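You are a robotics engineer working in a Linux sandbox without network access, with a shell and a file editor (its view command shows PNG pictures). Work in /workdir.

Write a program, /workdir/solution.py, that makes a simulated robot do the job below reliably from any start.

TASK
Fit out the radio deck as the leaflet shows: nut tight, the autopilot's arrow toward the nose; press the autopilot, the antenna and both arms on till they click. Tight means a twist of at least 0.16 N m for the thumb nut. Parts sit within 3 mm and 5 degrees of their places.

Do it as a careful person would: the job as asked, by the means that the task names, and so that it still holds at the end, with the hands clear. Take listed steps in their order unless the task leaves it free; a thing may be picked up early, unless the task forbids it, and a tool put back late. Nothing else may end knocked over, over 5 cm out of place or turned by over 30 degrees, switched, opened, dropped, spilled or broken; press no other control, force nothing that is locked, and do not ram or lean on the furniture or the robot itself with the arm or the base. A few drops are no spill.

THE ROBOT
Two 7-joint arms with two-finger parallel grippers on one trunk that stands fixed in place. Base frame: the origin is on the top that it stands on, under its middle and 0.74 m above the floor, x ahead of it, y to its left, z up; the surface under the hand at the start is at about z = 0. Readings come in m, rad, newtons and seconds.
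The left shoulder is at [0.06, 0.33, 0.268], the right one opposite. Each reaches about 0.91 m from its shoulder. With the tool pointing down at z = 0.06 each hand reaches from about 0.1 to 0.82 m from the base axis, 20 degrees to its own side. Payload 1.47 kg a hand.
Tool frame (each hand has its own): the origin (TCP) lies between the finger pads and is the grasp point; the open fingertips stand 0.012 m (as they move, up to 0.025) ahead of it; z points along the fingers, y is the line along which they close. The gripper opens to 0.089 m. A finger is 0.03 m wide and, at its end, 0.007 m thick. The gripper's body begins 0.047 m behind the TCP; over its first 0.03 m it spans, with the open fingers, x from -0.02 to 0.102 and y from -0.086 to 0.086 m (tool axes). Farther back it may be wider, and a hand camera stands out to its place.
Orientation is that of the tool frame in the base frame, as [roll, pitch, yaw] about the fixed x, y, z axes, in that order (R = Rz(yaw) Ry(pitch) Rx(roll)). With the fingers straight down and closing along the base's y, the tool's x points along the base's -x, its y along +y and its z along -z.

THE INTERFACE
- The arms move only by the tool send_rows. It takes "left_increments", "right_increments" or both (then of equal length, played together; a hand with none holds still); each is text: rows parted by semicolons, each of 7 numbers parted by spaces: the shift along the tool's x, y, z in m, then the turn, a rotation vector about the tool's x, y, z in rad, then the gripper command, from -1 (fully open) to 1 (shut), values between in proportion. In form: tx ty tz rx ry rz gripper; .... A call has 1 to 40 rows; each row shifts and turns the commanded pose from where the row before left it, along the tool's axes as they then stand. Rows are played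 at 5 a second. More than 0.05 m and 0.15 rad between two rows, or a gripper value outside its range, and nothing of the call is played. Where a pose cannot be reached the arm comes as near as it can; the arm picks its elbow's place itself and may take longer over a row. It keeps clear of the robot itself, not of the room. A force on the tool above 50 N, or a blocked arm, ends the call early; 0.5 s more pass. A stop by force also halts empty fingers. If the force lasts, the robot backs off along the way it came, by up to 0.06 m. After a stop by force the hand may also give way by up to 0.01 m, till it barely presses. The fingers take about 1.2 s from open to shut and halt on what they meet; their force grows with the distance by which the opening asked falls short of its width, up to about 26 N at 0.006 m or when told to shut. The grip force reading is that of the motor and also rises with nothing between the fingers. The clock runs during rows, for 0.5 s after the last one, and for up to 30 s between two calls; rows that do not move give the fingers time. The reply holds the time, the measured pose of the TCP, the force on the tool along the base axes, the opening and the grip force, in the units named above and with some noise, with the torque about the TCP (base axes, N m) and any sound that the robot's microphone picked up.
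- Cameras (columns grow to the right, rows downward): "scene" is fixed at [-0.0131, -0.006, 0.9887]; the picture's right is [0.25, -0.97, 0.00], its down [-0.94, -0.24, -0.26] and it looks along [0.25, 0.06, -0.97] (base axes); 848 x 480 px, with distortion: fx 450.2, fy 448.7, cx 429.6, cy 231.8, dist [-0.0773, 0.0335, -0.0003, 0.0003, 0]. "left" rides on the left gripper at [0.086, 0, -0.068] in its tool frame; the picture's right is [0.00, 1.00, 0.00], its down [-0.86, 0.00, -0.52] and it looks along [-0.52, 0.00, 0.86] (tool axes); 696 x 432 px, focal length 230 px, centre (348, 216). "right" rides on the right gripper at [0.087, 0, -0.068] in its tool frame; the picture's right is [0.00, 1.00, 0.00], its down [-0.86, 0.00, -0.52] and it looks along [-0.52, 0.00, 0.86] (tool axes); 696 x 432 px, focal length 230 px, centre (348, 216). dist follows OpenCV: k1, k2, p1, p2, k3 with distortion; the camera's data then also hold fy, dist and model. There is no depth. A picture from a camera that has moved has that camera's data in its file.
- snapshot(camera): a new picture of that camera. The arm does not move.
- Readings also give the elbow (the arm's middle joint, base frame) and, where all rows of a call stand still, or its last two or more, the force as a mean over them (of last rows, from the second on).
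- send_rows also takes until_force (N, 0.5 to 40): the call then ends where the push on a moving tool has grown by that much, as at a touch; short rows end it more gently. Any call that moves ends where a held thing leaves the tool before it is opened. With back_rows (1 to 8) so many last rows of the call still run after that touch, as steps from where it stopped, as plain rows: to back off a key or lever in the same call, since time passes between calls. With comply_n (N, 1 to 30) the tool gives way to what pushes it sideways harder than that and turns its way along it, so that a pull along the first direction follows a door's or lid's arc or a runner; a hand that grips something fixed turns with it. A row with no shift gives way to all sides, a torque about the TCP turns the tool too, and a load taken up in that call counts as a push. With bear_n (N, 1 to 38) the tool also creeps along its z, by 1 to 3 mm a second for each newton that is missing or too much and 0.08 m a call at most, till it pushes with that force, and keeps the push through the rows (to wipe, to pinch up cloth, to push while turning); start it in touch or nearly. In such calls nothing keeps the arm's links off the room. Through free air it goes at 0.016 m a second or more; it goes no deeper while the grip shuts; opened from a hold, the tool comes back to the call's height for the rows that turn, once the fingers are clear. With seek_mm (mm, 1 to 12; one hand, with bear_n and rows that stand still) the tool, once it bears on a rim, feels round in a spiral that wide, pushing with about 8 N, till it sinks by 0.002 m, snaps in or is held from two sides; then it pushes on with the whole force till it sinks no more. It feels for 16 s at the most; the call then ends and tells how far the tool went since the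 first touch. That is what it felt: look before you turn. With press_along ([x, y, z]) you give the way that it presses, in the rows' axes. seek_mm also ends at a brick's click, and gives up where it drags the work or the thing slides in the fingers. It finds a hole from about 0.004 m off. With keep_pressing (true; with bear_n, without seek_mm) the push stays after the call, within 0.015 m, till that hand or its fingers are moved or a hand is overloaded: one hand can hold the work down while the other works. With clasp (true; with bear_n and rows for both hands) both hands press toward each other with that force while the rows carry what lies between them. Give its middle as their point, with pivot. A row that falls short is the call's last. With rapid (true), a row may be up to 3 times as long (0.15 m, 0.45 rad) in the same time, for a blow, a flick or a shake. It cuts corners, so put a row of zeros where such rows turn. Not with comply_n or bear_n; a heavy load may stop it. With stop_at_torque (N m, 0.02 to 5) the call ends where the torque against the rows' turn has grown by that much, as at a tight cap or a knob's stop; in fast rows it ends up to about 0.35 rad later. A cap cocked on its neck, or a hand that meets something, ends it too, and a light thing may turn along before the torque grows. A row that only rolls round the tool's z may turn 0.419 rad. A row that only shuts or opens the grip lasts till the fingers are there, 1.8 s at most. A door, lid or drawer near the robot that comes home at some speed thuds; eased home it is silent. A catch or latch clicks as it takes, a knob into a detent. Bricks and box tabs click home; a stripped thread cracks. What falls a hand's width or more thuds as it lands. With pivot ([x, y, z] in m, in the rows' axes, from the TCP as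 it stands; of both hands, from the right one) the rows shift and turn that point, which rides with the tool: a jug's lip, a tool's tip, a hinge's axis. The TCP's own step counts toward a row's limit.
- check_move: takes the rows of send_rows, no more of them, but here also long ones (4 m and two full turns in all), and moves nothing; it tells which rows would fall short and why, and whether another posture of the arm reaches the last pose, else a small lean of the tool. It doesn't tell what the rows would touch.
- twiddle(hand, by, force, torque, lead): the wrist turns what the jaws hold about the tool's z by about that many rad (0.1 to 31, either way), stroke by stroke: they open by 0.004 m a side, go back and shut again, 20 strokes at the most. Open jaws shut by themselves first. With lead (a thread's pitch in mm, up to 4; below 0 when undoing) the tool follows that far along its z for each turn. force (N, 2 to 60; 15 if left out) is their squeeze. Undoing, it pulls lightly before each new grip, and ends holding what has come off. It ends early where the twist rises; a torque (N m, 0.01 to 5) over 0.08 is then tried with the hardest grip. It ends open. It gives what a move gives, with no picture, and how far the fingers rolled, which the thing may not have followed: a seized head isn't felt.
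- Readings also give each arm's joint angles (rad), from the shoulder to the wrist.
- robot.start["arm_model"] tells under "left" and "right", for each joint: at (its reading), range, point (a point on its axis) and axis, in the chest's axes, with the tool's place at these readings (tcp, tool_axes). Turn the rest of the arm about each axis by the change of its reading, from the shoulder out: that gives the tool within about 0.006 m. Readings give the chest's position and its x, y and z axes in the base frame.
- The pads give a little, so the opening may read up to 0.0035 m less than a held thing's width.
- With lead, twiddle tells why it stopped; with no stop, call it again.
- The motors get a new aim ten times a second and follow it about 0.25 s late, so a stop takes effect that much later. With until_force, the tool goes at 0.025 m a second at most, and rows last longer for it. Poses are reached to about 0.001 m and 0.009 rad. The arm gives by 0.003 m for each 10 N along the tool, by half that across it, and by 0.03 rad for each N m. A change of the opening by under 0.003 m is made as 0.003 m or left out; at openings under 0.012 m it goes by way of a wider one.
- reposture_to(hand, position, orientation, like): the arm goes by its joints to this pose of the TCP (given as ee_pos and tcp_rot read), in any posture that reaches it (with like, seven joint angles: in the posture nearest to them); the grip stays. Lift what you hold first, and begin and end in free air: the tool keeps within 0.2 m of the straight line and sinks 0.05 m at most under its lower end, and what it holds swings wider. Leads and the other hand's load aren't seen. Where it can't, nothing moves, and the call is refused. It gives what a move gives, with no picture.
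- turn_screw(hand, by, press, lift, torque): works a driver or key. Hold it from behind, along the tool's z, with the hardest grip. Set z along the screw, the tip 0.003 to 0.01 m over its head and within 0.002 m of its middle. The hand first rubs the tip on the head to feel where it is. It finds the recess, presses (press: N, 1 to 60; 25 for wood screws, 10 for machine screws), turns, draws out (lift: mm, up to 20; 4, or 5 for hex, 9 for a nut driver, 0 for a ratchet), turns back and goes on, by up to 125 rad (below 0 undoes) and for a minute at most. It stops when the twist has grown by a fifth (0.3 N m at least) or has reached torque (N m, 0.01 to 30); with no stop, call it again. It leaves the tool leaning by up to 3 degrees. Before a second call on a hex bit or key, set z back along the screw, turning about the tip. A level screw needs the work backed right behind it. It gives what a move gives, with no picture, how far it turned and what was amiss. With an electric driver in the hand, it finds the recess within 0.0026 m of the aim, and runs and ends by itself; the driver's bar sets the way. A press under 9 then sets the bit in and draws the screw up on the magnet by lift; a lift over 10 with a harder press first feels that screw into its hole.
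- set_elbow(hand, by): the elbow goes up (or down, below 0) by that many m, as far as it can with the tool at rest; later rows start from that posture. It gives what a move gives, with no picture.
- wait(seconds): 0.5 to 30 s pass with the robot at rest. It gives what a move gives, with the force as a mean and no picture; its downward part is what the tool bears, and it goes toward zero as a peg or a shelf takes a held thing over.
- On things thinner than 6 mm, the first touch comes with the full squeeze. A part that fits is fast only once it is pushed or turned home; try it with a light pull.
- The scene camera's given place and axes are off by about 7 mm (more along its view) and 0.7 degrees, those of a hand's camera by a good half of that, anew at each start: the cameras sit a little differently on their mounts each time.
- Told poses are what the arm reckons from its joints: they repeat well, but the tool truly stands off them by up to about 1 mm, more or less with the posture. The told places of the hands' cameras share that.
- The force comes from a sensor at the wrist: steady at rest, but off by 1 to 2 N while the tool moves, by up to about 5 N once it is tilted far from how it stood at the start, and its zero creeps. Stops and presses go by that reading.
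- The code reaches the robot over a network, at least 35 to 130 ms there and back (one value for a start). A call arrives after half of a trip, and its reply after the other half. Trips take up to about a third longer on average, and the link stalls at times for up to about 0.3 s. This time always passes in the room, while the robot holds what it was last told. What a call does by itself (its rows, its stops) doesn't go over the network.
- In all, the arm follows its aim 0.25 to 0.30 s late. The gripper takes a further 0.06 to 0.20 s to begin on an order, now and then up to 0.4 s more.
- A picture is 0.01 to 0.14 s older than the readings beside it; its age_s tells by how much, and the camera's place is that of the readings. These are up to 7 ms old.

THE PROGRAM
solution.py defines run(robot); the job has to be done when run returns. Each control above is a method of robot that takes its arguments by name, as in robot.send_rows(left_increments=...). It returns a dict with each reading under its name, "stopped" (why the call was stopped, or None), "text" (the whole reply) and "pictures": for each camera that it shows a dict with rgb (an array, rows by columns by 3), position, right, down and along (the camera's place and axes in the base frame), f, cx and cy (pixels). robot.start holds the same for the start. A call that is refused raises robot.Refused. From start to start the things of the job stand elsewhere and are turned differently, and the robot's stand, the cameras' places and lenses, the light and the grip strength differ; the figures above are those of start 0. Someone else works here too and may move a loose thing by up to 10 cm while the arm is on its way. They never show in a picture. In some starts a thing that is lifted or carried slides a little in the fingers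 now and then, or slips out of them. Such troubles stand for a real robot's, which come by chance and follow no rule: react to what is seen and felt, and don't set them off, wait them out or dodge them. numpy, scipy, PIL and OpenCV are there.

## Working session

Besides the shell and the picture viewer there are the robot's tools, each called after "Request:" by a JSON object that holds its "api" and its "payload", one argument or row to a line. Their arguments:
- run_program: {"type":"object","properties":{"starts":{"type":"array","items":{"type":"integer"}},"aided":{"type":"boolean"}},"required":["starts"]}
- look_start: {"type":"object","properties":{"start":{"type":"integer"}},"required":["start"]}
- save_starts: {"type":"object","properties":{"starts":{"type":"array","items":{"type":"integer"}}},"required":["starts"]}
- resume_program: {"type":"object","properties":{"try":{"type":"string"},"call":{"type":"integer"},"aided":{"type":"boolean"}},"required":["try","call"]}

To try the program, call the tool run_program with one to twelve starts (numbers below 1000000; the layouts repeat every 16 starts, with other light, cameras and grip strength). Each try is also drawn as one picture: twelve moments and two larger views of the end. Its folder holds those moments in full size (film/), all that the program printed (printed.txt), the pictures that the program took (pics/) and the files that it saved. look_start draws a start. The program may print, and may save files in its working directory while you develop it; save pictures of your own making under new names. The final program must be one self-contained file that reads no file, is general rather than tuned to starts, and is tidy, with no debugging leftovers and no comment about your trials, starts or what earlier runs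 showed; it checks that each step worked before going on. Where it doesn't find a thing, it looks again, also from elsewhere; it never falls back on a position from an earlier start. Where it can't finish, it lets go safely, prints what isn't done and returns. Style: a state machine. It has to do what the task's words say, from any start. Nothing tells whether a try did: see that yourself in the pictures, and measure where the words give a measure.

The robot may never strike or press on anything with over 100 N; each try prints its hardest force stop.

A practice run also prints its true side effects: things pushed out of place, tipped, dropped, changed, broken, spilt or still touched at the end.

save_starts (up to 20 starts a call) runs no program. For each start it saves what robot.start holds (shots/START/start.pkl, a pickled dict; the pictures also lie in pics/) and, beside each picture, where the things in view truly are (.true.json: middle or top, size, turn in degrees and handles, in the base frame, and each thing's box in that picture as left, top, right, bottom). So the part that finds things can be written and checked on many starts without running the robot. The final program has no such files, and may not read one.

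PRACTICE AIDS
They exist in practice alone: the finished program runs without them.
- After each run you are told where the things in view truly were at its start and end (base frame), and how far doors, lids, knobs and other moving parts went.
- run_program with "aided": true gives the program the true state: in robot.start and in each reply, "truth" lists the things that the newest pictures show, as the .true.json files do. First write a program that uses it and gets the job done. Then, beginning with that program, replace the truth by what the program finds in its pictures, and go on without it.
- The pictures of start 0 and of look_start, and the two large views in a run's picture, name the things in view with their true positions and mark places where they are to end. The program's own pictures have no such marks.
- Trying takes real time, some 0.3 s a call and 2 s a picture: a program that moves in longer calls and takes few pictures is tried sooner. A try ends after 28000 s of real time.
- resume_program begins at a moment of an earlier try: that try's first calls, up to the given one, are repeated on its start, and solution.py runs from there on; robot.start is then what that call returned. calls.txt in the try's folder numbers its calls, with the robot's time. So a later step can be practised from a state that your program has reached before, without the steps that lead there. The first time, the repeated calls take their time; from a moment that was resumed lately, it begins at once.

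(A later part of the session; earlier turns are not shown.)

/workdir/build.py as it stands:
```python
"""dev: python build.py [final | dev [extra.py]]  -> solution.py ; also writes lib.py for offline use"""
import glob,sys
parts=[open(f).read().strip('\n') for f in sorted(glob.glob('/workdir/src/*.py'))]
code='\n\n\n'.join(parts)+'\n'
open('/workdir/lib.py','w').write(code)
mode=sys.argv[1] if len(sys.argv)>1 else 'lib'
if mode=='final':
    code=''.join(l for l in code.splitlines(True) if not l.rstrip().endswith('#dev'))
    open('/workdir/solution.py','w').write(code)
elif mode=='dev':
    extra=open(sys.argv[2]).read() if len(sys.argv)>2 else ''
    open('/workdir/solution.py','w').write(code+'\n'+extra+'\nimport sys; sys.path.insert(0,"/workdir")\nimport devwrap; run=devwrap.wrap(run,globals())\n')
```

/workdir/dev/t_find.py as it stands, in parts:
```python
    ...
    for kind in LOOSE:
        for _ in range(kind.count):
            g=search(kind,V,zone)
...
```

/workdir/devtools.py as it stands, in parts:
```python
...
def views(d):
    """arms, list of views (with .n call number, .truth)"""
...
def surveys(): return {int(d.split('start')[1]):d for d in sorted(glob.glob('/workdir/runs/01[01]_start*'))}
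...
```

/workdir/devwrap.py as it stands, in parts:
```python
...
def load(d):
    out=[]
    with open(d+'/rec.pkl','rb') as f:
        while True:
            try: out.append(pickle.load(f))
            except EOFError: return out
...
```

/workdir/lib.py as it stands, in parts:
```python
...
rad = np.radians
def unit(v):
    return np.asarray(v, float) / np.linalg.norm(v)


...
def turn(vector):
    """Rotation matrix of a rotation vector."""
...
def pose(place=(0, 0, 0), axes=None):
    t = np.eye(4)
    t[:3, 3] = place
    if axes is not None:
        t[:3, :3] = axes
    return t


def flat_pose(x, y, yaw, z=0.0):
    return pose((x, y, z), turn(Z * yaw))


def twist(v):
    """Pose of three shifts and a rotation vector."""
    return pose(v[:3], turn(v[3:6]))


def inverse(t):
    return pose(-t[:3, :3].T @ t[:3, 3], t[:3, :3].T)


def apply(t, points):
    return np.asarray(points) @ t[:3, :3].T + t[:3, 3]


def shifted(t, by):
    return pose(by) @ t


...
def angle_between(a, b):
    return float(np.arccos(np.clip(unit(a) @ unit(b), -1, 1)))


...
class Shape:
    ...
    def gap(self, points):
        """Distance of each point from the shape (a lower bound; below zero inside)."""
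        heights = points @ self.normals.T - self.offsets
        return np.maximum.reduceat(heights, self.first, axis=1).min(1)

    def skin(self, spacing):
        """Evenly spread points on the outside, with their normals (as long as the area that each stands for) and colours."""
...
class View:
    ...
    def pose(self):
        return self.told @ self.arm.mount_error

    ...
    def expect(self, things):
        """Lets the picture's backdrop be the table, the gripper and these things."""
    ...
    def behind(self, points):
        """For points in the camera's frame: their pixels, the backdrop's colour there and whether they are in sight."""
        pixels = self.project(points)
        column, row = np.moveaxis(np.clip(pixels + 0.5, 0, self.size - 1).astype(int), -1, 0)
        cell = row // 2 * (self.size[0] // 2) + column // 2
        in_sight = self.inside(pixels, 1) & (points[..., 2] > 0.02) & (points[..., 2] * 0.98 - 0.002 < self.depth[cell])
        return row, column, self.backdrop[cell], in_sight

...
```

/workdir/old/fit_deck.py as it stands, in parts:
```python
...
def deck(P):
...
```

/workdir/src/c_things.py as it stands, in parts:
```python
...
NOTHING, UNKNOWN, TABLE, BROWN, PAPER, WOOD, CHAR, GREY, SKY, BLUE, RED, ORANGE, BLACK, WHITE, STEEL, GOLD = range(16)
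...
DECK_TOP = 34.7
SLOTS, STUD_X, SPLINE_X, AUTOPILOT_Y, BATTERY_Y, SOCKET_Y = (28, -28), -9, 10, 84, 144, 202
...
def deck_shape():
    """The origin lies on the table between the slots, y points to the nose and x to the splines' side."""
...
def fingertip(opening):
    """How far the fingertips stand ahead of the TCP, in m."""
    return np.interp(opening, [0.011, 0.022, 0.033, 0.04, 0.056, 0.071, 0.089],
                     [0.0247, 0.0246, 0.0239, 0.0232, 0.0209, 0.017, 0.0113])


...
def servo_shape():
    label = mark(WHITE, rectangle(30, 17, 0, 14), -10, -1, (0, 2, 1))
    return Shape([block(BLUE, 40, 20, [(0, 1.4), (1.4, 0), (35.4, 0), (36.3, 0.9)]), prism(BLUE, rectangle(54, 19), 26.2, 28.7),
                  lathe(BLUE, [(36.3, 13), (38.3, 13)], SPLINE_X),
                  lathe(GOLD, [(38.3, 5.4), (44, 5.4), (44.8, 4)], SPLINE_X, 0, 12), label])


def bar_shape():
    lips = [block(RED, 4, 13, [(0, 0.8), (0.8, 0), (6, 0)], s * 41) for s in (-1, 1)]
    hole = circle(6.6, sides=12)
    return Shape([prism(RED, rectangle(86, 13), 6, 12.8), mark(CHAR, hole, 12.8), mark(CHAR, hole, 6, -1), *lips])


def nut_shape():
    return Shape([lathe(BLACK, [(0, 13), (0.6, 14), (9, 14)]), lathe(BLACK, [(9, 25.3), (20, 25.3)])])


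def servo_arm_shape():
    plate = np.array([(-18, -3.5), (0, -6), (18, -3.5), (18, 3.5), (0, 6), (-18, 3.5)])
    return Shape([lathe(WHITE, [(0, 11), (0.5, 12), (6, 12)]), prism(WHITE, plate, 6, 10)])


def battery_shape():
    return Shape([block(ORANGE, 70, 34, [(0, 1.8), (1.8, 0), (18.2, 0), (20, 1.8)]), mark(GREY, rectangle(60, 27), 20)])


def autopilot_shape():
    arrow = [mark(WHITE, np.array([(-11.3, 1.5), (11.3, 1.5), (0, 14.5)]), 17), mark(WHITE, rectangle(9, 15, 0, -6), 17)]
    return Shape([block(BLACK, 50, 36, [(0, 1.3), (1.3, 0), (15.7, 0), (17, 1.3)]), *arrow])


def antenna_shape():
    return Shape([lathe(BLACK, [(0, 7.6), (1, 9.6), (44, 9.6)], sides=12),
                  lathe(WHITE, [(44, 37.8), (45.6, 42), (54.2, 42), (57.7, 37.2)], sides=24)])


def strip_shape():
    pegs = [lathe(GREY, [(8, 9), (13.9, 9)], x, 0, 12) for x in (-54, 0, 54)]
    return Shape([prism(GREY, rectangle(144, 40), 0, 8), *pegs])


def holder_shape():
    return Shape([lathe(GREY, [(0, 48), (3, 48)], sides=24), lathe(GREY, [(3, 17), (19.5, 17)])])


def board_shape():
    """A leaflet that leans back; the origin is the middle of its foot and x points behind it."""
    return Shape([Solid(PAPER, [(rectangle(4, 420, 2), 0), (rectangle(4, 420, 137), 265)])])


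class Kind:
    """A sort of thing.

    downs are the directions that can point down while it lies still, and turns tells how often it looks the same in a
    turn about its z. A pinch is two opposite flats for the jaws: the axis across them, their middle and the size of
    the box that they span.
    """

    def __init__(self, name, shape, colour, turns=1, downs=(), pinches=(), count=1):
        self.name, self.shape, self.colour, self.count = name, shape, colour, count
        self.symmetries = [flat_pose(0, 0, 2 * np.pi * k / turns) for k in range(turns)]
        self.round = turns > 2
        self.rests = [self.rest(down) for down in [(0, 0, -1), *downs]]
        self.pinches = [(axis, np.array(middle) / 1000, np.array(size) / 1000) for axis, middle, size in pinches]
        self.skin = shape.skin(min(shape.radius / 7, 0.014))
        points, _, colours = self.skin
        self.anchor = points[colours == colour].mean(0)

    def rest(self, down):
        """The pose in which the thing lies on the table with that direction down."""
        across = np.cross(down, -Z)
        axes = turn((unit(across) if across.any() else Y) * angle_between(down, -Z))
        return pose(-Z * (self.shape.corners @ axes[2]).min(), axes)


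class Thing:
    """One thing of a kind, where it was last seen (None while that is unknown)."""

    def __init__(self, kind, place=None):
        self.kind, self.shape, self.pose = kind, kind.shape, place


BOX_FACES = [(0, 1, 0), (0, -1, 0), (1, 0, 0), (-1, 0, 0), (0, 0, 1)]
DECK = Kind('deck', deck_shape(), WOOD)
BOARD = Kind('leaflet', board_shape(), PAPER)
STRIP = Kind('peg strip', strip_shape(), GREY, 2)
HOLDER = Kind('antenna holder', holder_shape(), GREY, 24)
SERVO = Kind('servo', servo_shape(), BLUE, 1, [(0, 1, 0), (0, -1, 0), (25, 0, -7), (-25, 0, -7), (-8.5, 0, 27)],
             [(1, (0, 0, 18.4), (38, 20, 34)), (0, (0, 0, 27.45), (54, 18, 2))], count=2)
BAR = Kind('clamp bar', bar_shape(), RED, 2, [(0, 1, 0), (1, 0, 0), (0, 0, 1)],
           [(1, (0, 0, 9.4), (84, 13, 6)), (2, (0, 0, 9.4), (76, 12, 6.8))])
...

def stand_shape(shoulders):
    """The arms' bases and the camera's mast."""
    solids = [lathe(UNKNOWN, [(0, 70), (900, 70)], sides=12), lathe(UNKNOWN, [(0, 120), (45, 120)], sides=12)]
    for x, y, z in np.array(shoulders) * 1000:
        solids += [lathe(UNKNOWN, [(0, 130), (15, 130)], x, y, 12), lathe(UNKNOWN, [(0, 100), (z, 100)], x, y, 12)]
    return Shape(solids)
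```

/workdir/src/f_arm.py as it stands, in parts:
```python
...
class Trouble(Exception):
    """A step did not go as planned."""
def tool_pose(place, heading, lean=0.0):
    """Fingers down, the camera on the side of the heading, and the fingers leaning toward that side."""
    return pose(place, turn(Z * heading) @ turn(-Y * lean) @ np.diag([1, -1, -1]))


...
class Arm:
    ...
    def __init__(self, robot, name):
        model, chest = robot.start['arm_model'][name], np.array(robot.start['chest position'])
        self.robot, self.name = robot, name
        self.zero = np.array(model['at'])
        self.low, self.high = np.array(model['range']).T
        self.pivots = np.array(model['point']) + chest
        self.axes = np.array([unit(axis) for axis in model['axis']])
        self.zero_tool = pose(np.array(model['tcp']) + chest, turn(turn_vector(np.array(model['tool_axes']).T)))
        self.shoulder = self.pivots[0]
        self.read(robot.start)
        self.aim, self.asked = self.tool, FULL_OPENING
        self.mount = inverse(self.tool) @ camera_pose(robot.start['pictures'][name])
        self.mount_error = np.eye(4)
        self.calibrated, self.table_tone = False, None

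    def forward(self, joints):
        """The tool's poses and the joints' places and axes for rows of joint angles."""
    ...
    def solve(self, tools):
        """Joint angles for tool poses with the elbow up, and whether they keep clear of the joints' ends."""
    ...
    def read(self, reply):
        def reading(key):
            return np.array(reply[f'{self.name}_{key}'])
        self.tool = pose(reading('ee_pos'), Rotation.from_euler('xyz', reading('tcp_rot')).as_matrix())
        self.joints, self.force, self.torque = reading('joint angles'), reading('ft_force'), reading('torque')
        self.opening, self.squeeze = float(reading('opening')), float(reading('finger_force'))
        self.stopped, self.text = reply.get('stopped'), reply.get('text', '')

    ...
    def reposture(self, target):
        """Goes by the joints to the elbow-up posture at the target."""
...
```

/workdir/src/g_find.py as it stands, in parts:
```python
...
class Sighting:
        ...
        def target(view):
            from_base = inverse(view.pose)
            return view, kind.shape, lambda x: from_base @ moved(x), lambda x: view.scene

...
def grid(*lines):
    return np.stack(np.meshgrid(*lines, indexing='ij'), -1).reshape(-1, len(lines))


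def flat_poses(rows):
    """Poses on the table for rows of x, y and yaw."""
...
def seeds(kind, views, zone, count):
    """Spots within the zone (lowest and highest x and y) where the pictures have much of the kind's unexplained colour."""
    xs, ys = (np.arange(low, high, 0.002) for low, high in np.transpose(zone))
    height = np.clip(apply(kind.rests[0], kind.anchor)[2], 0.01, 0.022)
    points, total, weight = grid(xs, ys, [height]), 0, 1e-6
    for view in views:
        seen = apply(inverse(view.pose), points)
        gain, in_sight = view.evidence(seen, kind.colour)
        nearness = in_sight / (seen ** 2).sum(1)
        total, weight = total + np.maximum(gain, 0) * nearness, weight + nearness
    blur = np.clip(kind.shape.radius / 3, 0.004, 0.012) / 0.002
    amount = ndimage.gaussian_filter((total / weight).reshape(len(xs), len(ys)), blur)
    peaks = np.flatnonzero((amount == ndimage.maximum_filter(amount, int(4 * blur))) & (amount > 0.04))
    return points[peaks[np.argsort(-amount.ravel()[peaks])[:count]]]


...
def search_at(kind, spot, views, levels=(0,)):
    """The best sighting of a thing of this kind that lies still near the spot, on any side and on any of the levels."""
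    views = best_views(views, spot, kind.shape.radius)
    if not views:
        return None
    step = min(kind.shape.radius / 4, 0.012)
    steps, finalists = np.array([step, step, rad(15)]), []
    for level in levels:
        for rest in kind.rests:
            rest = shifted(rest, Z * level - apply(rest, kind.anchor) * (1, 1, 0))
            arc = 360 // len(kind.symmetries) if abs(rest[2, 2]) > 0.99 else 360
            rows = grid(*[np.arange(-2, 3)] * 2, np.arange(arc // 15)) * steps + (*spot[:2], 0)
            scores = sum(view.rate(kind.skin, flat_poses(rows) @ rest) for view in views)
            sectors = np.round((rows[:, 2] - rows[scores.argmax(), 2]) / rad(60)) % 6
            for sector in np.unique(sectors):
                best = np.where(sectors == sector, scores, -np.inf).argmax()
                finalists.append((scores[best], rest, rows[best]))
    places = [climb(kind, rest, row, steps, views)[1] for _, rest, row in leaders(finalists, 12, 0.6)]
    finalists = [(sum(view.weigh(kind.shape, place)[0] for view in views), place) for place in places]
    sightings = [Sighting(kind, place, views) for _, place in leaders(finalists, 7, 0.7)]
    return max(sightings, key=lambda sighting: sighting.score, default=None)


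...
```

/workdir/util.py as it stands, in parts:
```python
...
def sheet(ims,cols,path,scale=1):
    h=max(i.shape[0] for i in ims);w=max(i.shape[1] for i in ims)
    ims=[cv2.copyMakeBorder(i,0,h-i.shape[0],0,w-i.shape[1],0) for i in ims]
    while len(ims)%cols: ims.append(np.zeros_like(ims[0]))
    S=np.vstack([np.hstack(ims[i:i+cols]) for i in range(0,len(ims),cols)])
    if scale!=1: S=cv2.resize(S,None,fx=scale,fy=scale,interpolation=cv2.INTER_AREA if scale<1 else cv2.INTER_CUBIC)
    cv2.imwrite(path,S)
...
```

```bash
cd /workdir && mkdir -p bak && cp -r src bak/src_a && python - <<'E'
p='/workdir/src/c_things.py'; s=open(p).read()
a=s.index('class Kind:'); b=s.index('def stand_shape')
s=s[:a]+'''class Kind:
    """A sort of thing.

    turns tells how often it looks the same in a turn about its z. downs are the directions that can point down while
    it lies on the table; a perch is a height at which it may be found upright but is not to be put. A pinch is two
    opposite flats for the jaws: the axis across them, their middle and the size of the box that they span.
    """

    def __init__(self, name, shape, colour, turns=1, downs=((0, 0, -1),), pinches=(), perch=None):
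        self.name, self.shape, self.colour = name, shape, colour
        self.symmetries = np.array([flat_pose(0, 0, 2 * np.pi * k / turns) for k in range(turns)])
        self.rests = [self.rest(down) for down in downs]
        self.stances = self.rests if perch is None else [pose(Z * perch / 1000), *self.rests]
        self.pinches = [(axis, np.array(middle) / 1000, np.array(size) / 1000) for axis, middle, size in pinches]
        self.skin = shape.skin(min(shape.radius / 7, 0.014))
        points, _, colours = self.skin
        self.anchor = points[colours == colour].mean(0)

    def rest(self, down):
        """The pose in which the thing lies on the table with that direction down."""
        across = np.cross(down, -Z)
        axes = turn((unit(across) if across.any() else Y) * angle_between(down, -Z))
        return pose(-Z * (self.shape.corners @ axes[2]).min(), axes)


class Thing:
    """One thing of a kind; its pose is None while it is held or its place is unknown."""

    def __init__(self, kind, place=None):
        self.kind, self.shape, self.pose = kind, kind.shape, place
        self.fixed = not kind.pinches and kind not in LOOSE

    @property
    def middle(self):
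        return apply(self.pose, self.shape.middle)


FOOT, TOP, SIDES, ENDS = (0, 0, -1), (0, 0, 1), [(0, 1, 0), (0, -1, 0)], [(1, 0, 0), (-1, 0, 0)]
DECK = Kind('deck', deck_shape(), WOOD)
BOARD = Kind('leaflet', board_shape(), PAPER)
STRIP = Kind('peg strip', strip_shape(), GREY, 2)
HOLDER = Kind('antenna holder', holder_shape(), GREY, 24)
SERVO = Kind('servo', servo_shape(), BLUE, 1, [FOOT, *SIDES, (25, 0, -7), (-25, 0, -7), (-8.5, 0, 27)],
             [(1, (0, 0, 18.4), (38, 20, 34)), (0, (0, 0, 27.45), (54, 18, 2))])
BAR = Kind('clamp bar', bar_shape(), RED, 2, [FOOT, SIDES[0], ENDS[0], TOP],
           [(1, (0, 0, 9.4), (84, 13, 6)), (2, (0, 0, 9.4), (76, 12, 6.8))])
NUT = Kind('thumb nut', nut_shape(), BLACK, 24, [FOOT, ENDS[0], (9, 0, -5.3), TOP], [(1, (0, 0, 14.5), (2, 25.3, 10))])
SERVO_ARM = Kind('servo arm', servo_arm_shape(), WHITE, 2, [FOOT, TOP, (0.14, 1, 0), (-0.14, 1, 0)],
                 [(1, (0, 0, 5.2), (2, 12, 9.2)), (0, (0, 0, 8), (36, 6.5, 3.5))], perch=14)
BATTERY = Kind('battery', battery_shape(), ORANGE, 2, [FOOT, SIDES[0], ENDS[0], TOP],
               [(1, (0, 0, 10), (68, 34, 16.4)), (0, (0, 0, 10), (70, 32, 16.4))])
AUTOPILOT = Kind('autopilot', autopilot_shape(), BLACK, 1, [FOOT, *SIDES, *ENDS, TOP],
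                 [(1, (0, 0, 8.5), (48, 36, 14.4)), (0, (0, 0, 8.5), (50, 34, 14.4))])
ANTENNA = Kind('antenna', antenna_shape(), WHITE, 24, [ENDS[0], (45, 0, -16.8), TOP], [(1, (0, 0, 49.9), (2, 42, 8.6))], perch=0)
LOOSE = [STRIP, BATTERY, BAR, SERVO, SERVO, ANTENNA, AUTOPILOT, HOLDER, SERVO_ARM, SERVO_ARM, NUT]


'''+s[b:]
s=s.replace("self.fixed = not kind.pinches and kind not in LOOSE","self.fixed = kind not in LOOSE")
open(p,'w').write(s)
p='/workdir/src/g_find.py'; s=open(p).read()
s=s.replace("apply(kind.rests[0], kind.anchor)[2]","apply(kind.stances[0], kind.anchor)[2]").replace("for rest in kind.rests:","for rest in kind.stances:")
open(p,'w').write(s)
p='/workdir/dev/t_find.py'; s=open(p).read()
s=s.replace("for _ in range(kind.count):","for _ in range(1):")
open(p,'w').write(s)
E
cat > src/h_room.py <<'E'
# ---------------------------------------------------------------- the room

SIDE_WALL = -0.76  # to the right of the deck
CELL, LEVELS = 0.005, np.arange(0, 0.051, 0.01)


def hand_boxes(narrow, wide):
    """Boxes in the tool's frame round the gripper at all openings between two; y counts to both sides."""
    near, far, tip = narrow * 500, wide * 500, fingertip(narrow) * 1000
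    return np.array([[(-16.7, near - 0.3, 0), (16.7, far + 8, tip)], [(-9.5, near, 0), (9.5, far + 14.5, tip - 7.2)],
                     [(-19, near, 0), (19, far + 45, tip - 37)], [(-30, -1, 0), (30, 64, -44)],
                     [(0, -1, 0), (108, 34, -44)]]) / 1000


def headroom(boxes, tools, points, table=True):
    """How far each of the tool poses can go on along its z before one of the boxes meets a point or the table."""
    room = np.full(len(tools), 1.0)
    for first in range(0, len(tools) if len(points) else 0, 200):
        piece = tools[first:first + 200]
        local = piece[:, :3, :3].transpose(0, 2, 1).astype(np.float32) @ (points.T - piece[:, :3, 3:]).astype(np.float32)
        x, y, z = local[:, 0], np.abs(local[:, 1]), local[:, 2]
        for low, high in boxes.astype(np.float32):
            under = (x > low[0]) & (x < high[0]) & (y > low[1]) & (y < high[1]) & (z > -0.2)
            room[first:first + 200] = np.minimum(room[first:first + 200], np.where(under, z, 1).min(1) - high[2])
    if table:
        corners = np.array([(x, s * high[1], high[2]) for low, high in boxes for x in (low[0], high[0]) for s in (-1, 1)])
        heights = (tools[:, 2, :3] @ corners.T).min(1) + tools[:, 2, 3] - 0.001
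        room = np.minimum(room, heights / np.maximum(-tools[:, 2, 2], 0.1))
    return room


def thinned(points, spacing):
    return points[np.unique(np.round(points / spacing).astype(int) @ (1, 2000, 4000000), return_index=True)[1]]


class Room:
    """The things on the table, where it has been seen bare, and how the arms get about among them."""

    def __init__(self, arms):
        self.stand = Thing(Kind('stand', stand_shape([arm.shoulder for arm in arms]), UNKNOWN), np.eye(4))
        self.deck, self.boards = Thing(DECK), []
        self.loose = [Thing(kind) for kind in LOOSE]
        self.cells = grid(np.arange(0, 0.7, CELL), np.arange(-0.45, 0.95, CELL), LEVELS).reshape(140, -1, len(LEVELS), 3)
        self.seen, self.free = np.zeros((2, *self.cells.shape[:3]), bool)
        self.bench = np.zeros(self.cells.shape[:2], bool)
        self.clutter = np.zeros((0, 3))

    def things(self, *without):
        return [t for t in (self.stand, self.deck, *self.boards, *self.loose) if t.pose is not None and t not in without]

    def covered(self, *without):
        """For each cell of the table, its distance from the nearest known thing."""
        empty = np.ones(self.cells.shape[:2], bool)
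        for thing in self.things(*without):
            index = np.round((apply(thing.pose, thing.shape.cloud) - self.cells[0, 0, 0])[:, :2] / CELL).astype(int)
            empty[tuple(np.clip(index, 0, np.array(empty.shape) - 1).T)] = False
        return ndimage.distance_transform_edt(empty) * CELL

    def chart(self, views):
        """Notes where these pictures show the bare table; what none of them sees through is clutter."""
        for view in views:
            row, column, backdrop, in_sight = view.behind(apply(inverse(view.pose), self.cells))
            in_sight &= backdrop == TABLE
            bench, brown = (in_sight & (view.likeness[colour, row, column] > 0.7) for colour in (TABLE, BROWN))
            self.seen |= in_sight
            self.free |= bench | brown
            self.bench |= bench[..., 0]
        solid = np.logical_and.accumulate(~self.free, 2) & (self.seen[..., 0] & (self.covered() > 0.02))[..., None]
        solid = ndimage.binary_opening(solid, np.ones((2, 2, 1)))
        self.clutter = self.cells[solid & ~ndimage.binary_erosion(solid)]

    def obstacles(self, spot, radius, *without):
        """Points on all that stands round the spot: dense near it, sparse farther off."""
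        points = np.vstack([self.clutter] + [apply(t.pose, t.shape.cloud) for t in self.things(*without)])
        distance = np.linalg.norm(points - spot, axis=1)
        return np.vstack([points[distance < radius], thinned(points[(distance >= radius) & (distance < radius + 0.19)], 0.014)])

    def posture_is_clear(self, arm, joints):
        """Whether the arm's links keep off the table, the wall, the leaflets and the stand."""
        links = arm.links(joints)
        clear = links[..., 2].min(1) > 0.09
        if self.deck.pose is not None:
            clear &= links[..., 1].min(1) > self.deck.pose[1, 3] + SIDE_WALL + 0.07
        for thing, points in [(self.stand, links[:, 8:])] + [(board, links) for board in self.boards]:
            gaps = thing.shape.gap(apply(inverse(thing.pose), points).reshape(-1, 3))
            clear &= gaps.reshape(len(links), -1).min(1) > (0.05 if thing is self.stand else 0.075)
        return clear

    def strain(self, arm, tools):
        """What speaks against each tool pose for the arm: endless where it is out of reach."""
        if not len(tools):
            return np.zeros(0)
        joints, good = arm.solve(tools)
        cost = 0.25 * (joints[:, 6] / 2.85) ** 4 + 0.3 * (joints[:, 4] / 1.9) ** 2 + np.maximum(1.1 - joints[:, 3], 0)
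        return np.where(good & self.posture_is_clear(arm, joints), cost, np.inf)

    def way_is_clear(self, arm, stops):
        """Whether the arm and its load get by the joints from one posture to the next without coming near anything."""
        boxes = hand_boxes(0.011, arm.opening)
        if arm.load:
            corners = apply(arm.in_hand, arm.load.shape.corners)
            boxes = np.vstack([boxes, [[(corners[:, 0].min(), 0, 0), np.abs(corners).max(0) * (0, 1, 0) + corners.max(0) * (1, 0, 1)]]])
        boxes[:, 0, 1] = 0
        boxes += np.array([-1, 1])[:, None] * 0.006
        for start, end in zip(stops, stops[1:]):
            joints = np.linspace(start, end, int(np.abs(end - start).max() / 0.04) + 2)[1:]
            tools = arm.forward(joints)[0]
            points = np.vstack([self.clutter] + [apply(t.pose, t.shape.cloud) for t in self.things(self.stand)])
            points = thinned(points[points[:, 2] > tools[:, 2, 3].min() - 0.13], 0.006)
            if (headroom(boxes, tools, points) < 0).any() or not self.posture_is_clear(arm, joints).all():
                return False
        return True

    def routes(self, arm, target):
        """Lists of stops on the way to the target, the lowest and shortest first."""
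        yield [target]
        start = arm.tool
        (start_joints, end_joints), _ = arm.solve([start, target])
        halfway = arm.forward((start_joints + end_joints)[None] / 2)[0][0]
        middle, top = (start[:3, 3] + target[:3, 3]) / 2, max(start[2, 3], target[2, 3])
        for rise in (0.015, 0.04, 0.09, 0.16, 0.26):
            up = [shifted(end, Z * (top + rise - end[2, 3])) for end in (start, target)]
            for x in (middle[0], 0.33):
                via = pose((x, middle[1], top + rise), halfway[:3, :3])
                yield [via, target]
                yield [up[0], via, up[1], target]

    def travel(self, arm, target):
        """Takes the tool to the target through free air."""
        for route in self.routes(arm, target):
            joints, good = arm.solve(route)
            if good.all() and self.way_is_clear(arm, [arm.joints, *joints]):
                if all(arm.reposture(stop) for stop in route):
                    return
                if arm.stopped:
                    raise Trouble(f'the {arm.name} arm was stopped on its way')
        raise Trouble(f'the {arm.name} arm finds no free way')

    def free_spots(self, thing):
        """Places on the bare bench with room for the thing and the fingers, and how much room is to spare."""
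        clearance = np.minimum(self.covered(thing), ndimage.distance_transform_edt(ndimage.binary_closing(
            self.bench | (self.covered() < 0.01), iterations=2)) * CELL)[::4, ::4] - thing.shape.radius
        roomy = clearance > 0.012
        return self.cells[::4, ::4, 0][roomy], clearance[roomy]
E
cat > src/i_plan.py <<'E'
# ---------------------------------------------------------------- choosing grips and places

DEPTHS = np.arange(-0.024, 0.0165, 0.001)
SHIFTS = np.array([0, 3, -3, 6, -6, 11, -11, 19, -19, 30, -30]) / 1000
WIDE_JAWS, SNUG_JAWS = ((0.006, 0), (0.0025, 0.8)), ((0.003, 0), (0.0018, 0.3))  # room beside each finger, its cost
REGRIP, STEEPEST, CARRY_HEIGHT = 6.0, rad(62), 0.085


def along(tools, distance):
    return tools @ pose(Z * distance)


def backed_off(tools, height=CARRY_HEIGHT):
    """Tool poses drawn back along their z till the fingertips are above all that lies on the table."""
    tools = np.array(tools)
    lack = np.maximum(height + 0.03 - tools[..., 2, 3], 0.03)
    tools[..., :3, 3] += tools[..., :3, 2] * (lack / tools[..., 2, 2])[..., None]
    return tools


@functools.cache
class Grips:
    """The lines along which the jaws can come onto a kind of thing, and the cost of a hold at each depth on them."""

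    def __init__(self, kind):
        tools, widths, costs = [], [], []
        for number, (axis, middle, size) in enumerate(kind.pinches):
            across, u, v = np.roll(np.eye(3), -axis, 0)
            flat = middle + grid(*[[0] if k == axis else np.linspace(-0.5, 0.5, 17) for k in range(3)]) * size
            width, tip = size[axis], fingertip(size[axis])
            lines = []
            for angle, side in grid(rad(np.arange(0, 360, 15)), (1, -1)):
                z = np.cos(angle) * u + np.sin(angle) * v
                x = np.cross(side * across, z)
                lines += [pose(middle + x * shift - z * tip, np.c_[x, side * across, z])
                          for shift in SHIFTS if abs(shift) < np.abs(x) @ size / 2 + 0.006]
            lines = np.array(lines)
            local = (flat - lines[:, None, :3, 3]) @ lines[:, :3, :3]
            bite = (tip + DEPTHS[:, None] - local[:, None, :, 2]) * (np.abs(local[:, None, :, 0]) < 0.0145)
            touching = (bite > 0.0005) & (bite < 0.032)
            count = np.maximum(touching.sum(2), 0.1)
            lever = touching @ (flat - middle) / count[..., None]
            off_centre = (touching @ local[:, :, :1])[..., 0] / count
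            cost = (np.log(count.max() / count) + ((lever / (0.011, 0.011, 0.04)) ** 2).sum(2) + (off_centre / 0.012) ** 2
                    + 8 * DEPTHS + 0.8 * number)
            limit = headroom(hand_boxes(width + 0.003, width + 0.003), lines, kind.shape.cloud, table=False)
            costs.append(np.where((bite.max(2) > 0.0035) & (DEPTHS <= limit[:, None]), cost, np.inf))
            tools.append(lines)
            widths.append(np.full(len(lines), width))
        self.tools, self.widths, self.costs = (np.concatenate(column) for column in (tools, widths, costs))


class Access:
    """What it costs to have the jaws on a thing in one pose, for each line and depth; without an arm, on a bare table."""

    def __init__(self, room, thing, place, jaws, arm=None, steepest=STEEPEST):
        grips = Grips(thing.kind)
        places = place @ thing.kind.symmetries
        tools = places[:, None] @ grips.tools
        tilt = np.arccos(np.clip(-tools[..., 2, 2], -1, 1))
        cost = np.where(tilt < steepest, (tilt / rad(38)) ** 2 + 0.6 * tilt + 6 * np.abs(tools[..., 2, 1]), np.inf)
        cost[np.abs(tools[..., 2, 1]) > 0.3] = np.inf
        points = np.zeros((0, 3))
        if arm:
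            points = room.obstacles(apply(place, thing.shape.middle), thing.shape.radius + 0.04, thing)
            for poses in (tools, backed_off(tools)):
                cost[np.isfinite(cost)] += room.strain(arm, poses[np.isfinite(cost)])
            for failed_arm, failed in room.failures:
                alike = np.abs((tools - failed)[..., :3, :] * (1, 1, 1, 10)).max((2, 3)) < 0.3
                cost += 3 * alike * (failed_arm is arm)
        self.options, tables = [], []
        for spare, price in jaws:
            limit = np.full(cost.shape, -1.0)
            for width in np.unique(grips.widths):
                chosen = np.isfinite(cost) & (grips.widths == width)
                limit[chosen] = headroom(hand_boxes(width, width + 2 * spare), tools[chosen], points) - 0.0006
            self.options += [(copy, spare) for copy in places]
            tables.append(np.where(DEPTHS <= limit[..., None], cost[..., None] + price, np.inf))
        self.tables = np.concatenate(tables)
        self.costs = self.tables.min(0)

    def best(self, line, depth):
        """The thing's pose, among those that look the same, and the room beside each finger."""
        return self.options[self.tables[:, line, depth].argmin()]


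class Move:
    """One carry: the grip in the thing's frame, the way out from where it lies, and where it goes."""

    def __init__(self, arm, grip, width, source, spare):
        self.arm, self.grip, self.width, self.source, self.spare = arm, grip, width, source, spare
        self.way_out, self.target, self.release, self.final = np.zeros(3), None, 0.0, False


class Planner:
    """Plans the next carry of a thing toward its seat, by way of the table if it has to be turned over or fetched."""

    def __init__(self, room, arms, thing, seat, steepest):
        self.room, self.arms, self.thing, self.grips = room, arms, thing, Grips(thing.kind)
        self.seat = Access(room, thing, seat, SNUG_JAWS, arms[0], steepest)
        self.rests = [Access(room, thing, rest, WIDE_JAWS[:1]) for rest in thing.kind.rests]
        self.left_to_do = np.full(len(self.rests), np.inf)
        for _ in range(4):
            self.by_table = np.array([rest.costs + REGRIP + cost for rest, cost in zip(self.rests, self.left_to_do)])
            onward = np.minimum(self.by_table.min(0), self.seat.costs)
            self.left_to_do = np.array([(rest.costs + self.grips.costs + onward).min() for rest in self.rests])

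    def totals(self, arm, place):
        """The arm's access to the thing at that place, and the cost of the whole way to the seat for each hold."""
        access = Access(self.room, self.thing, place, WIDE_JAWS, arm)
        onward = np.minimum(self.by_table.min(0), self.seat.costs) if arm is self.arms[0] else self.by_table.min(0) + 1
        return access, access.costs + self.grips.costs + onward

    def next_move(self):
        candidates = []
        for arm in self.arms:
            if not candidates or min(entry[0] for entry in candidates) > REGRIP:
                access, totals = self.totals(arm, self.thing.pose)
                candidates += [(totals[line].min(), arm, access, line, totals[line].argmin())
                               for line in np.argsort(totals.min(1))[:30] if np.isfinite(totals[line].min())]
        for cost, arm, access, line, depth in sorted(candidates, key=lambda entry: entry[0]):
            move = Move(arm, along(self.grips.tools[line], DEPTHS[depth]), self.grips.widths[line], *access.best(line, depth))
            move.final = arm is self.arms[0] and self.seat.costs[line, depth] <= self.by_table[:, line, depth].min()
            move.cost = cost  #dev
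            if move.final:
                move.target, move.release = self.seat.best(line, depth)
            if self.find_way_out(move) and (move.final or self.find_stopover(move, line, depth)):
                return move
        raise Trouble(f'no hand can take the {self.thing.kind.name} where it lies')

    def find_way_out(self, move):
        """Lets the thing rise straight if it can, else after the shortest step aside."""
        shape, boxes = self.thing.shape, hand_boxes(move.width, move.width)
        points = self.room.obstacles(self.thing.middle, shape.radius + 0.06, self.thing)
        local = apply(inverse(move.source), points)
        apart = local[(np.linalg.norm(local - shape.middle, axis=1) < shape.radius + 0.06) & (shape.gap(local) > 0.001)]
        steps = grid((0.008, 0.016, 0.026, 0.038, 0.052), rad(np.arange(0, 360, 22.5)))
        for length, heading in [(0, 0), *steps]:
            aside = np.array([length * np.cos(heading), length * np.sin(heading), 0.002 * bool(length)])
            path = [aside * share for share in np.linspace(0, 1, int(length / 0.004) + 1)]
            path += [aside + Z * height for height in np.arange(0.005, 0.05, 0.005)]
            margins = [0.0005] * (len(path) - 9) + [0.003 if length else 0.0005] * 9
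            if any(len(apart) and shape.gap(apart - shift @ move.source[:3, :3]).min() < margin
                   for shift, margin in zip(path[::-1], margins[::-1])):
                continue
            tools = np.array([shifted(move.source @ move.grip, shift) for shift in [*path, aside + Z * CARRY_HEIGHT]])
            if (headroom(boxes, tools, points) > -0.001).all() and np.isfinite(self.room.strain(move.arm, tools)).all():
                move.way_out = aside
                return True
        return False

    def find_stopover(self, move, line, depth):
        """Chooses a free place on the table from which the thing is well taken up again."""
        room, thing, main = self.room, self.thing, self.arms[0]
        number = self.by_table[:, line, depth].argmin()
        rest, move.release = self.rests[number].best(line, depth)
        rest = shifted(rest, -apply(rest, thing.shape.middle) * (1, 1, 0))
        spots, clearance = room.free_spots(thing)
        reach = np.linalg.norm((spots - main.shoulder)[:, :2], axis=1)
        costs = (30 * np.maximum(0.05 - clearance, 0) + 12 * np.maximum(np.abs(reach - 0.38) - 0.1, 0)
                 + np.linalg.norm(spots - thing.middle, axis=1))
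        costs += room.strain(move.arm, np.array([tool_pose(spot + Z * 0.03, np.arctan2(*(spot - move.arm.shoulder)[1::-1]))
                                                 for spot in spots])).clip(0, 3)
        choices = []
        for _ in range(min(8, len(spots))):
            best = costs.argmin()
            places = flat_poses(grid(*spots[best, :2, None], rad(np.arange(0, 360, 20)))) @ rest
            tools, points = places @ move.grip, room.obstacles(spots[best], thing.shape.radius + 0.04, thing)
            strain = sum(room.strain(move.arm, t) for t in (tools, backed_off(tools), shifted(tools, Z * CARRY_HEIGHT)))
            strain[headroom(hand_boxes(move.width, move.width + 2 * move.release + 0.006), tools, points) < -0.001] = np.inf
            choices += [(costs[best] + cost / 3, place) for cost, place in zip(strain, places) if np.isfinite(cost)]
            costs[np.linalg.norm(spots - spots[best], axis=1) < 0.05] = np.inf
        tried = []
        for cost, place in sorted(choices, key=lambda entry: entry[0]):
            if len(tried) < 10 and all(np.abs((place - other)[:3] * (1, 1, 1, 8)).max() > 0.7 for _, other in tried):
                onward = self.totals(main, place)[1].min()
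                tried.append((cost + onward, place))
                if onward < self.left_to_do[number] + 1.2:
                    break
        cost, move.target = min(tried, key=lambda entry: entry[0], default=(np.inf, None))
        return np.isfinite(cost)
E
python - <<'E'
p='/workdir/src/h_room.py'; s=open(p).read()
s=s.replace("        self.clutter = np.zeros((0, 3))\n","        self.clutter, self.failures = np.zeros((0, 3)), []\n")
open(p,'w').write(s)
p='/workdir/src/f_arm.py'; s=open(p).read()
s=s.replace("        self.calibrated, self.table_tone = False, None\n","        self.calibrated, self.table_tone = False, None\n        self.load, self.in_hand = None, None\n")
open(p,'w').write(s)
E
cat > src/j_job.py <<'E'
# ---------------------------------------------------------------- the job

class Step:
    """A part's seat on the deck (mm), how far above it the part may first touch (mm), and how it is made fast."""

    def __init__(self, name, kind, x, y, z, yaw, mouth, fastening, steepest=32):
        self.name, self.kind, self.fastening = name, kind, fastening
        self.seat = flat_pose(x / 1000, y / 1000, rad(yaw), (DECK_TOP + z) / 1000)
        self.mouth, self.steepest = mouth / 1000, rad(steepest)


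STEPS = [Step('front servo', SERVO, 0, SLOTS[0], -26.2, 0, 26.2, 'rest'),
         Step('rear servo', SERVO, 0, SLOTS[1], -26.2, 0, 26.2, 'rest'),
         Step('clamp bar', BAR, STUD_X, 0, 4.1, 90, 20.3, 'rest'),
         Step('thumb nut', NUT, STUD_X, 0, 16.9, 0, 13.5, 'screw', 8),
         Step('front servo arm', SERVO_ARM, SPLINE_X, SLOTS[0], 12.1, 90, 6.5, 'click'),
         Step('rear servo arm', SERVO_ARM, SPLINE_X, SLOTS[1], 12.1, 90, 6.5, 'click'),
         Step('battery', BATTERY, 0, BATTERY_Y, 0, 0, 8.2, 'rest'),
         Step('autopilot', AUTOPILOT, 0, AUTOPILOT_Y, 1.4, 0, 4.8, 'click'),
         Step('antenna', ANTENNA, 0, SOCKET_Y, 2.3, 0, 18.1, 'click', 50)]
E
cat > dev/t_plan.py <<'E'
from devtools import *
import traceback
cal=pickle.load(open('dev/cal.pkl','rb')); S=surveys()
K={k.name:k for k in LOOSE+[DECK,BOARD]}
def setup(s):
    arms,V=views(S[s]); arms['left'].mount_error=twist(cal[s][0][:6]); A=[arms['left'],arms['right']]
    room=Room(A)
    for n,p in pickle.load(open(f'dev/found{s}.pkl','rb')):
        if n=='deck': room.deck.pose=p
        elif n=='leaflet': room.boards.append(Thing(BOARD,p))
        elif n in K: next(t for t in room.loose if t.kind is K[n] and t.pose is None).pose=p
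    for v in V: v.expect(room.things())
    room.chart(V); return A,room,V
def desc(m):
    t=m.source@m.grip; g=m.target@m.grip
    return f"{m.arm.name[0]} c{m.cost:.1f} w{m.width*1000:.0f} tilt{np.degrees(np.arccos(-t[2,2].clip(-1,1))):.0f}>{np.degrees(np.arccos(-g[2,2].clip(-1,1))):.0f} tip{(apply(m.grip,(0,0,fingertip(m.width)))*1000).round()} sp{m.spare*1000:.1f}/{m.release*1000:.1f}"+(f" out{(m.way_out*1000).round()}" if m.way_out.any() else '')+('' if m.final else f" via {m.target[:2,3].round(2)} up{m.target[2,2]:.1f}")
if __name__=='__main__':
  for s in map(int,sys.argv[1].split(',')):
    A,room,V=setup(s); print('START',s,len(room.clutter))
    for st in STEPS:
        th=next(t for t in room.loose if t.kind is st.kind and not t.fixed); seat=room.deck.pose@st.seat; out=[]; t0=time.time()
        try:
            for k in range(4):
                m=Planner(room,A,th,seat,st.steepest).next_move(); out.append(desc(m)); th.pose=m.target
                if m.final: break
        except Trouble as e: out.append('TROUBLE '+str(e))
        th.pose=seat; th.fixed=True
        if len(sys.argv)>2 or len(out)>1 or 'TROUBLE' in out[0] or 'out' in out[0] or m.cost>4.5: print(f'  {st.name[:14]:14s} {time.time()-t0:.1f}s',' | '.join(out))
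E
python build.py && ./py dev/t_plan.py 13,0 v
```

```text
START 13 8280
  front servo    0.3s l c4.6 w20 tilt15>15 tip[15.  0. 31.] sp6.0/3.0
  rear servo     0.1s l c1.8 w20 tilt0>0 tip[ 6.  0. 28.] sp6.0/3.0
  clamp bar      0.3s l c5.2 w13 tilt15>15 tip[ 4.  0. 12.] sp2.5/3.0
  thumb nut      1.1s l c6.7 w25 tilt15>15 tip[-2.  0.  9.] sp6.0/6.0 via [0.26 0.13] up1.0 | l c0.0 w25 tilt0>0 tip[0. 0. 8.] sp6.0/3.0
  front servo ar 0.5s l c8.6 w12 tilt15>15 tip[-3.  0.  6.] sp6.0/6.0 via [0.14 0.61] up1.0 | l c1.1 w12 tilt0>0 tip[3. 0. 6.] sp6.0/3.0
  rear servo arm 0.5s l c8.6 w12 tilt15>15 tip[-3.  0.  6.] sp6.0/6.0 via [0.26 0.13] up1.0 | l c1.1 w12 tilt0>0 tip[3. 0. 6.] sp6.0/3.0
  battery        0.4s l c0.3 w34 tilt0>0 tip[0. 0. 2.] sp6.0/3.0
  autopilot      0.2s l c1.1 w36 tilt0>0 tip[0. 0. 5.] sp6.0/3.0
  antenna        1.2s l c9.1 w42 tilt0>20 tip[ 3.  0. 47.] sp6.0/6.0 via [0.46 0.14] up0.3 | l c2.8 w42 tilt25>45 tip[ 4.  0. 46.] sp6.0/3.0
START 0 14825
  front servo    0.1s l c1.7 w20 tilt0>0 tip[ 6.  0. 28.] sp6.0/3.0
  rear servo     0.1s l c1.7 w20 tilt0>0 tip[ 6.  0. 28.] sp6.0/3.0
  clamp bar      0.1s l c0.5 w13 tilt0>0 tip[0. 0. 5.] sp6.0/3.0
  thumb nut      0.3s l c0.0 w25 tilt0>0 tip[0. 0. 8.] sp6.0/3.0
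  front servo ar 0.1s l c1.1 w12 tilt0>0 tip[-3.  0.  6.] sp6.0/3.0
  rear servo arm 0.1s l c1.1 w12 tilt0>0 tip[-3.  0.  6.] sp6.0/3.0
  battery        0.2s l c0.5 w34 tilt0>0 tip[-6.  0.  2.] sp6.0/3.0
  autopilot      0.1s l c0.9 w36 tilt0>0 tip[0. 0. 5.] sp6.0/3.0
  antenna        0.4s l c6.2 w42 tilt47>45 tip[-1.  0. 42.] sp6.0/3.0/workdir/lib.py:1036: RuntimeWarning: divide by zero encountered in divide
  tools[..., :3, 3] += tools[..., :3, 2] * (lack / tools[..., 2, 2])[..., None]
/workdir/lib.py:1036: RuntimeWarning: invalid value encountered in multiply
  tools[..., :3, 3] += tools[..., :3, 2] * (lack / tools[..., 2, 2])[..., None]
```

```bash
cd /workdir && sed -i 's|(lack / tools\[..., 2, 2\])\[..., None\]|(lack / np.minimum(tools[..., 2, 2], -0.1))[..., None]|' src/i_plan.py && python build.py && (./py dev/t_plan.py 1,2,3,4,5 > /tmp/a.txt 2>&1 & ./py dev/t_plan.py 6,7,8,9,11 > /tmp/b.txt 2>&1; wait; cat /tmp/a.txt /tmp/b.txt); cat > /tmp/t.py <<'E'
from t_plan import *
ims=[]
for s in (0,1,9,13):
    A,room,V=setup(s); im=np.zeros((*room.bench.shape,3),'u1'); im[room.bench]=(90,120,90); im[room.covered()<0.003]=(255,100,0)
    for p in room.clutter[np.argsort(room.clutter[:,2])]:
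        i,j=np.round((p-room.cells[0,0,0])[:2]/CELL).astype(int); im[i,j]=(0,p[2]*5000,255)
    for p in room.free_spots(room.loose[5])[0]:
        i,j=np.round((p-room.cells[0,0,0])[:2]/CELL).astype(int); im[i,j]=255
    ims.append(cv2.resize(im[::-1,::-1],None,fx=2.4,fy=2.4,interpolation=0))
sheet(ims,2,'view/a.png')
E
./py /tmp/t.py
```

```text
START 1 8674
  front servo    0.5s r c9.0 w20 tilt0>0 tip[0. 0. 4.] sp6.0/6.0 via [0.18 0.07] up1.0 | l c1.7 w20 tilt0>0 tip[ 6.  0. 28.] sp6.0/3.0
  rear servo arm 0.5s r c8.4 w12 tilt0>0 tip[0. 0. 2.] sp6.0/6.0 via [0.34 0.13] up1.0 | l c1.2 w12 tilt0>0 tip[-3.  0.  6.] sp6.0/3.0
  autopilot      0.2s l c3.8 w36 tilt0>0 tip[19.  0.  5.] sp2.5/3.0 out[ 6. 15.  2.]
  antenna        0.5s l c6.2 w42 tilt47>45 tip[ 1.  0. 42.] sp6.0/3.0 out[8. 0. 2.]
START 2 12874
  autopilot      0.1s l c1.6 w50 tilt0>0 tip[ 0. -3.  5.] sp6.0/3.0 out[-3.  7.  2.]
  antenna        0.4s l c6.2 w42 tilt47>45 tip[ 1.  0. 42.] sp6.0/3.0 out[3. 7. 2.]
START 3 14838
  rear servo arm 0.5s r c8.4 w12 tilt0>0 tip[0. 0. 2.] sp6.0/6.0 via [0.12 0.05] up1.0 | l c1.1 w12 tilt0>0 tip[3. 0. 6.] sp6.0/3.0
  antenna        1.1s l c8.9 w42 tilt15>5 tip[ 3.  0. 49.] sp6.0/6.0 via [0.19 0.03] up0.3 | l c2.7 w42 tilt40>30 tip[-0.  0. 44.] sp6.0/3.0
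START 4 13783
  thumb nut      2.0s l c10.4 w25 tilt0>30 tip[ 3.  0. 14.] sp6.0/6.0 via [0.42 0.18] up0.5 | l c8.1 w25 tilt30>30 tip[ 2.  0. 11.] sp6.0/6.0 via [0.42 0.17] up1.0 | l c0.0 w25 tilt0>0 tip[0. 0. 8.] sp6.0/3.0
  antenna        1.2s l c9.0 w42 tilt0>20 tip[ 3.  0. 50.] sp6.0/6.0 via [0.49 0.32] up0.3 | l c2.9 w42 tilt25>45 tip[ 4.  0. 46.] sp6.0/3.0
START 5 16022
  thumb nut      0.7s l c9.4 w25 tilt0>0 tip[ 3.  0. 12.] sp6.0/6.0 via [ 0.11 -0.06] up0.5 | l c4.0 w25 tilt60>0 tip[-6.  0.  8.] sp6.0/3.0
START 6 14734
  thumb nut      1.2s l c6.7 w25 tilt15>15 tip[-2.  0.  9.] sp6.0/6.0 via [0.18 0.01] up1.0 | l c0.0 w25 tilt0>0 tip[0. 0. 8.] sp6.0/3.0
  antenna        0.5s TROUBLE no hand can take the antenna where it lies
START 7 13220
  thumb nut      1.1s l c6.7 w25 tilt15>15 tip[-2.  0.  9.] sp6.0/6.0 via [0.16 0.07] up1.0 | l c0.0 w25 tilt0>0 tip[0. 0. 8.] sp6.0/3.0
  antenna        0.4s l c6.1 w42 tilt47>45 tip[-1.  0. 42.] sp6.0/3.0
START 8 11973
  rear servo arm 0.5s r c8.4 w12 tilt0>0 tip[0. 0. 2.] sp6.0/6.0 via [0.16 0.05] up1.0 | l c1.1 w12 tilt0>0 tip[3. 0. 6.] sp6.0/3.0
  autopilot      0.5s l c3.9 w36 tilt15>15 tip[20.  0.  9.] sp6.0/3.0 out[-11.  11.   2.]
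START 9 12611
  thumb nut      1.1s l c6.7 w25 tilt15>15 tip[-2.  0.  9.] sp6.0/6.0 via [0.22 0.09] up1.0 | l c0.0 w25 tilt0>0 tip[0. 0. 8.] sp6.0/3.0
  front servo ar 0.5s r c8.4 w12 tilt0>0 tip[0. 0. 2.] sp6.0/6.0 via [0.22 0.09] up1.0 | l c1.1 w12 tilt0>0 tip[-3.  0.  6.] sp6.0/3.0
  rear servo arm 0.5s r c8.4 w12 tilt0>0 tip[0. 0. 2.] sp6.0/6.0 via [0.24 0.09] up1.0 | l c1.1 w12 tilt0>0 tip[3. 0. 6.] sp6.0/3.0
  battery        0.2s l c2.5 w70 tilt0>0 tip[  0. -11.   9.] sp6.0/3.0 out[ 6. 15.  2.]
START 11 9196
  rear servo     0.1s l c5.9 w20 tilt15>15 tip[15.  0. 35.] sp2.5/3.0
  thumb nut      1.2s r c7.1 w25 tilt0>0 tip[0. 0. 8.] sp6.0/6.0 via [0.28 0.15] up1.0 | l c0.0 w25 tilt0>0 tip[0. 0. 8.] sp6.0/3.0
  front servo ar 0.5s r c8.5 w12 tilt0>0 tip[0. 0. 2.] sp6.0/6.0 via [0.28 0.15] up1.0 | l c1.2 w12 tilt0>0 tip[-3.  0.  6.] sp6.0/3.0
  rear servo arm 0.5s l c8.6 w12 tilt15>15 tip[-3.  0.  6.] sp6.0/6.0 via [0.28 0.15] up1.0 | l c1.1 w12 tilt0>0 tip[3. 0. 6.] sp6.0/3.0
  antenna        1.1s l c10.1 w42 tilt15>35 tip[ 3.  0. 51.] sp6.0/6.0 via [0.08 0.61] up0.3 | l c2.8 w42 tilt25>45 tip[-4.  0. 46.] sp6.0/3.0
```

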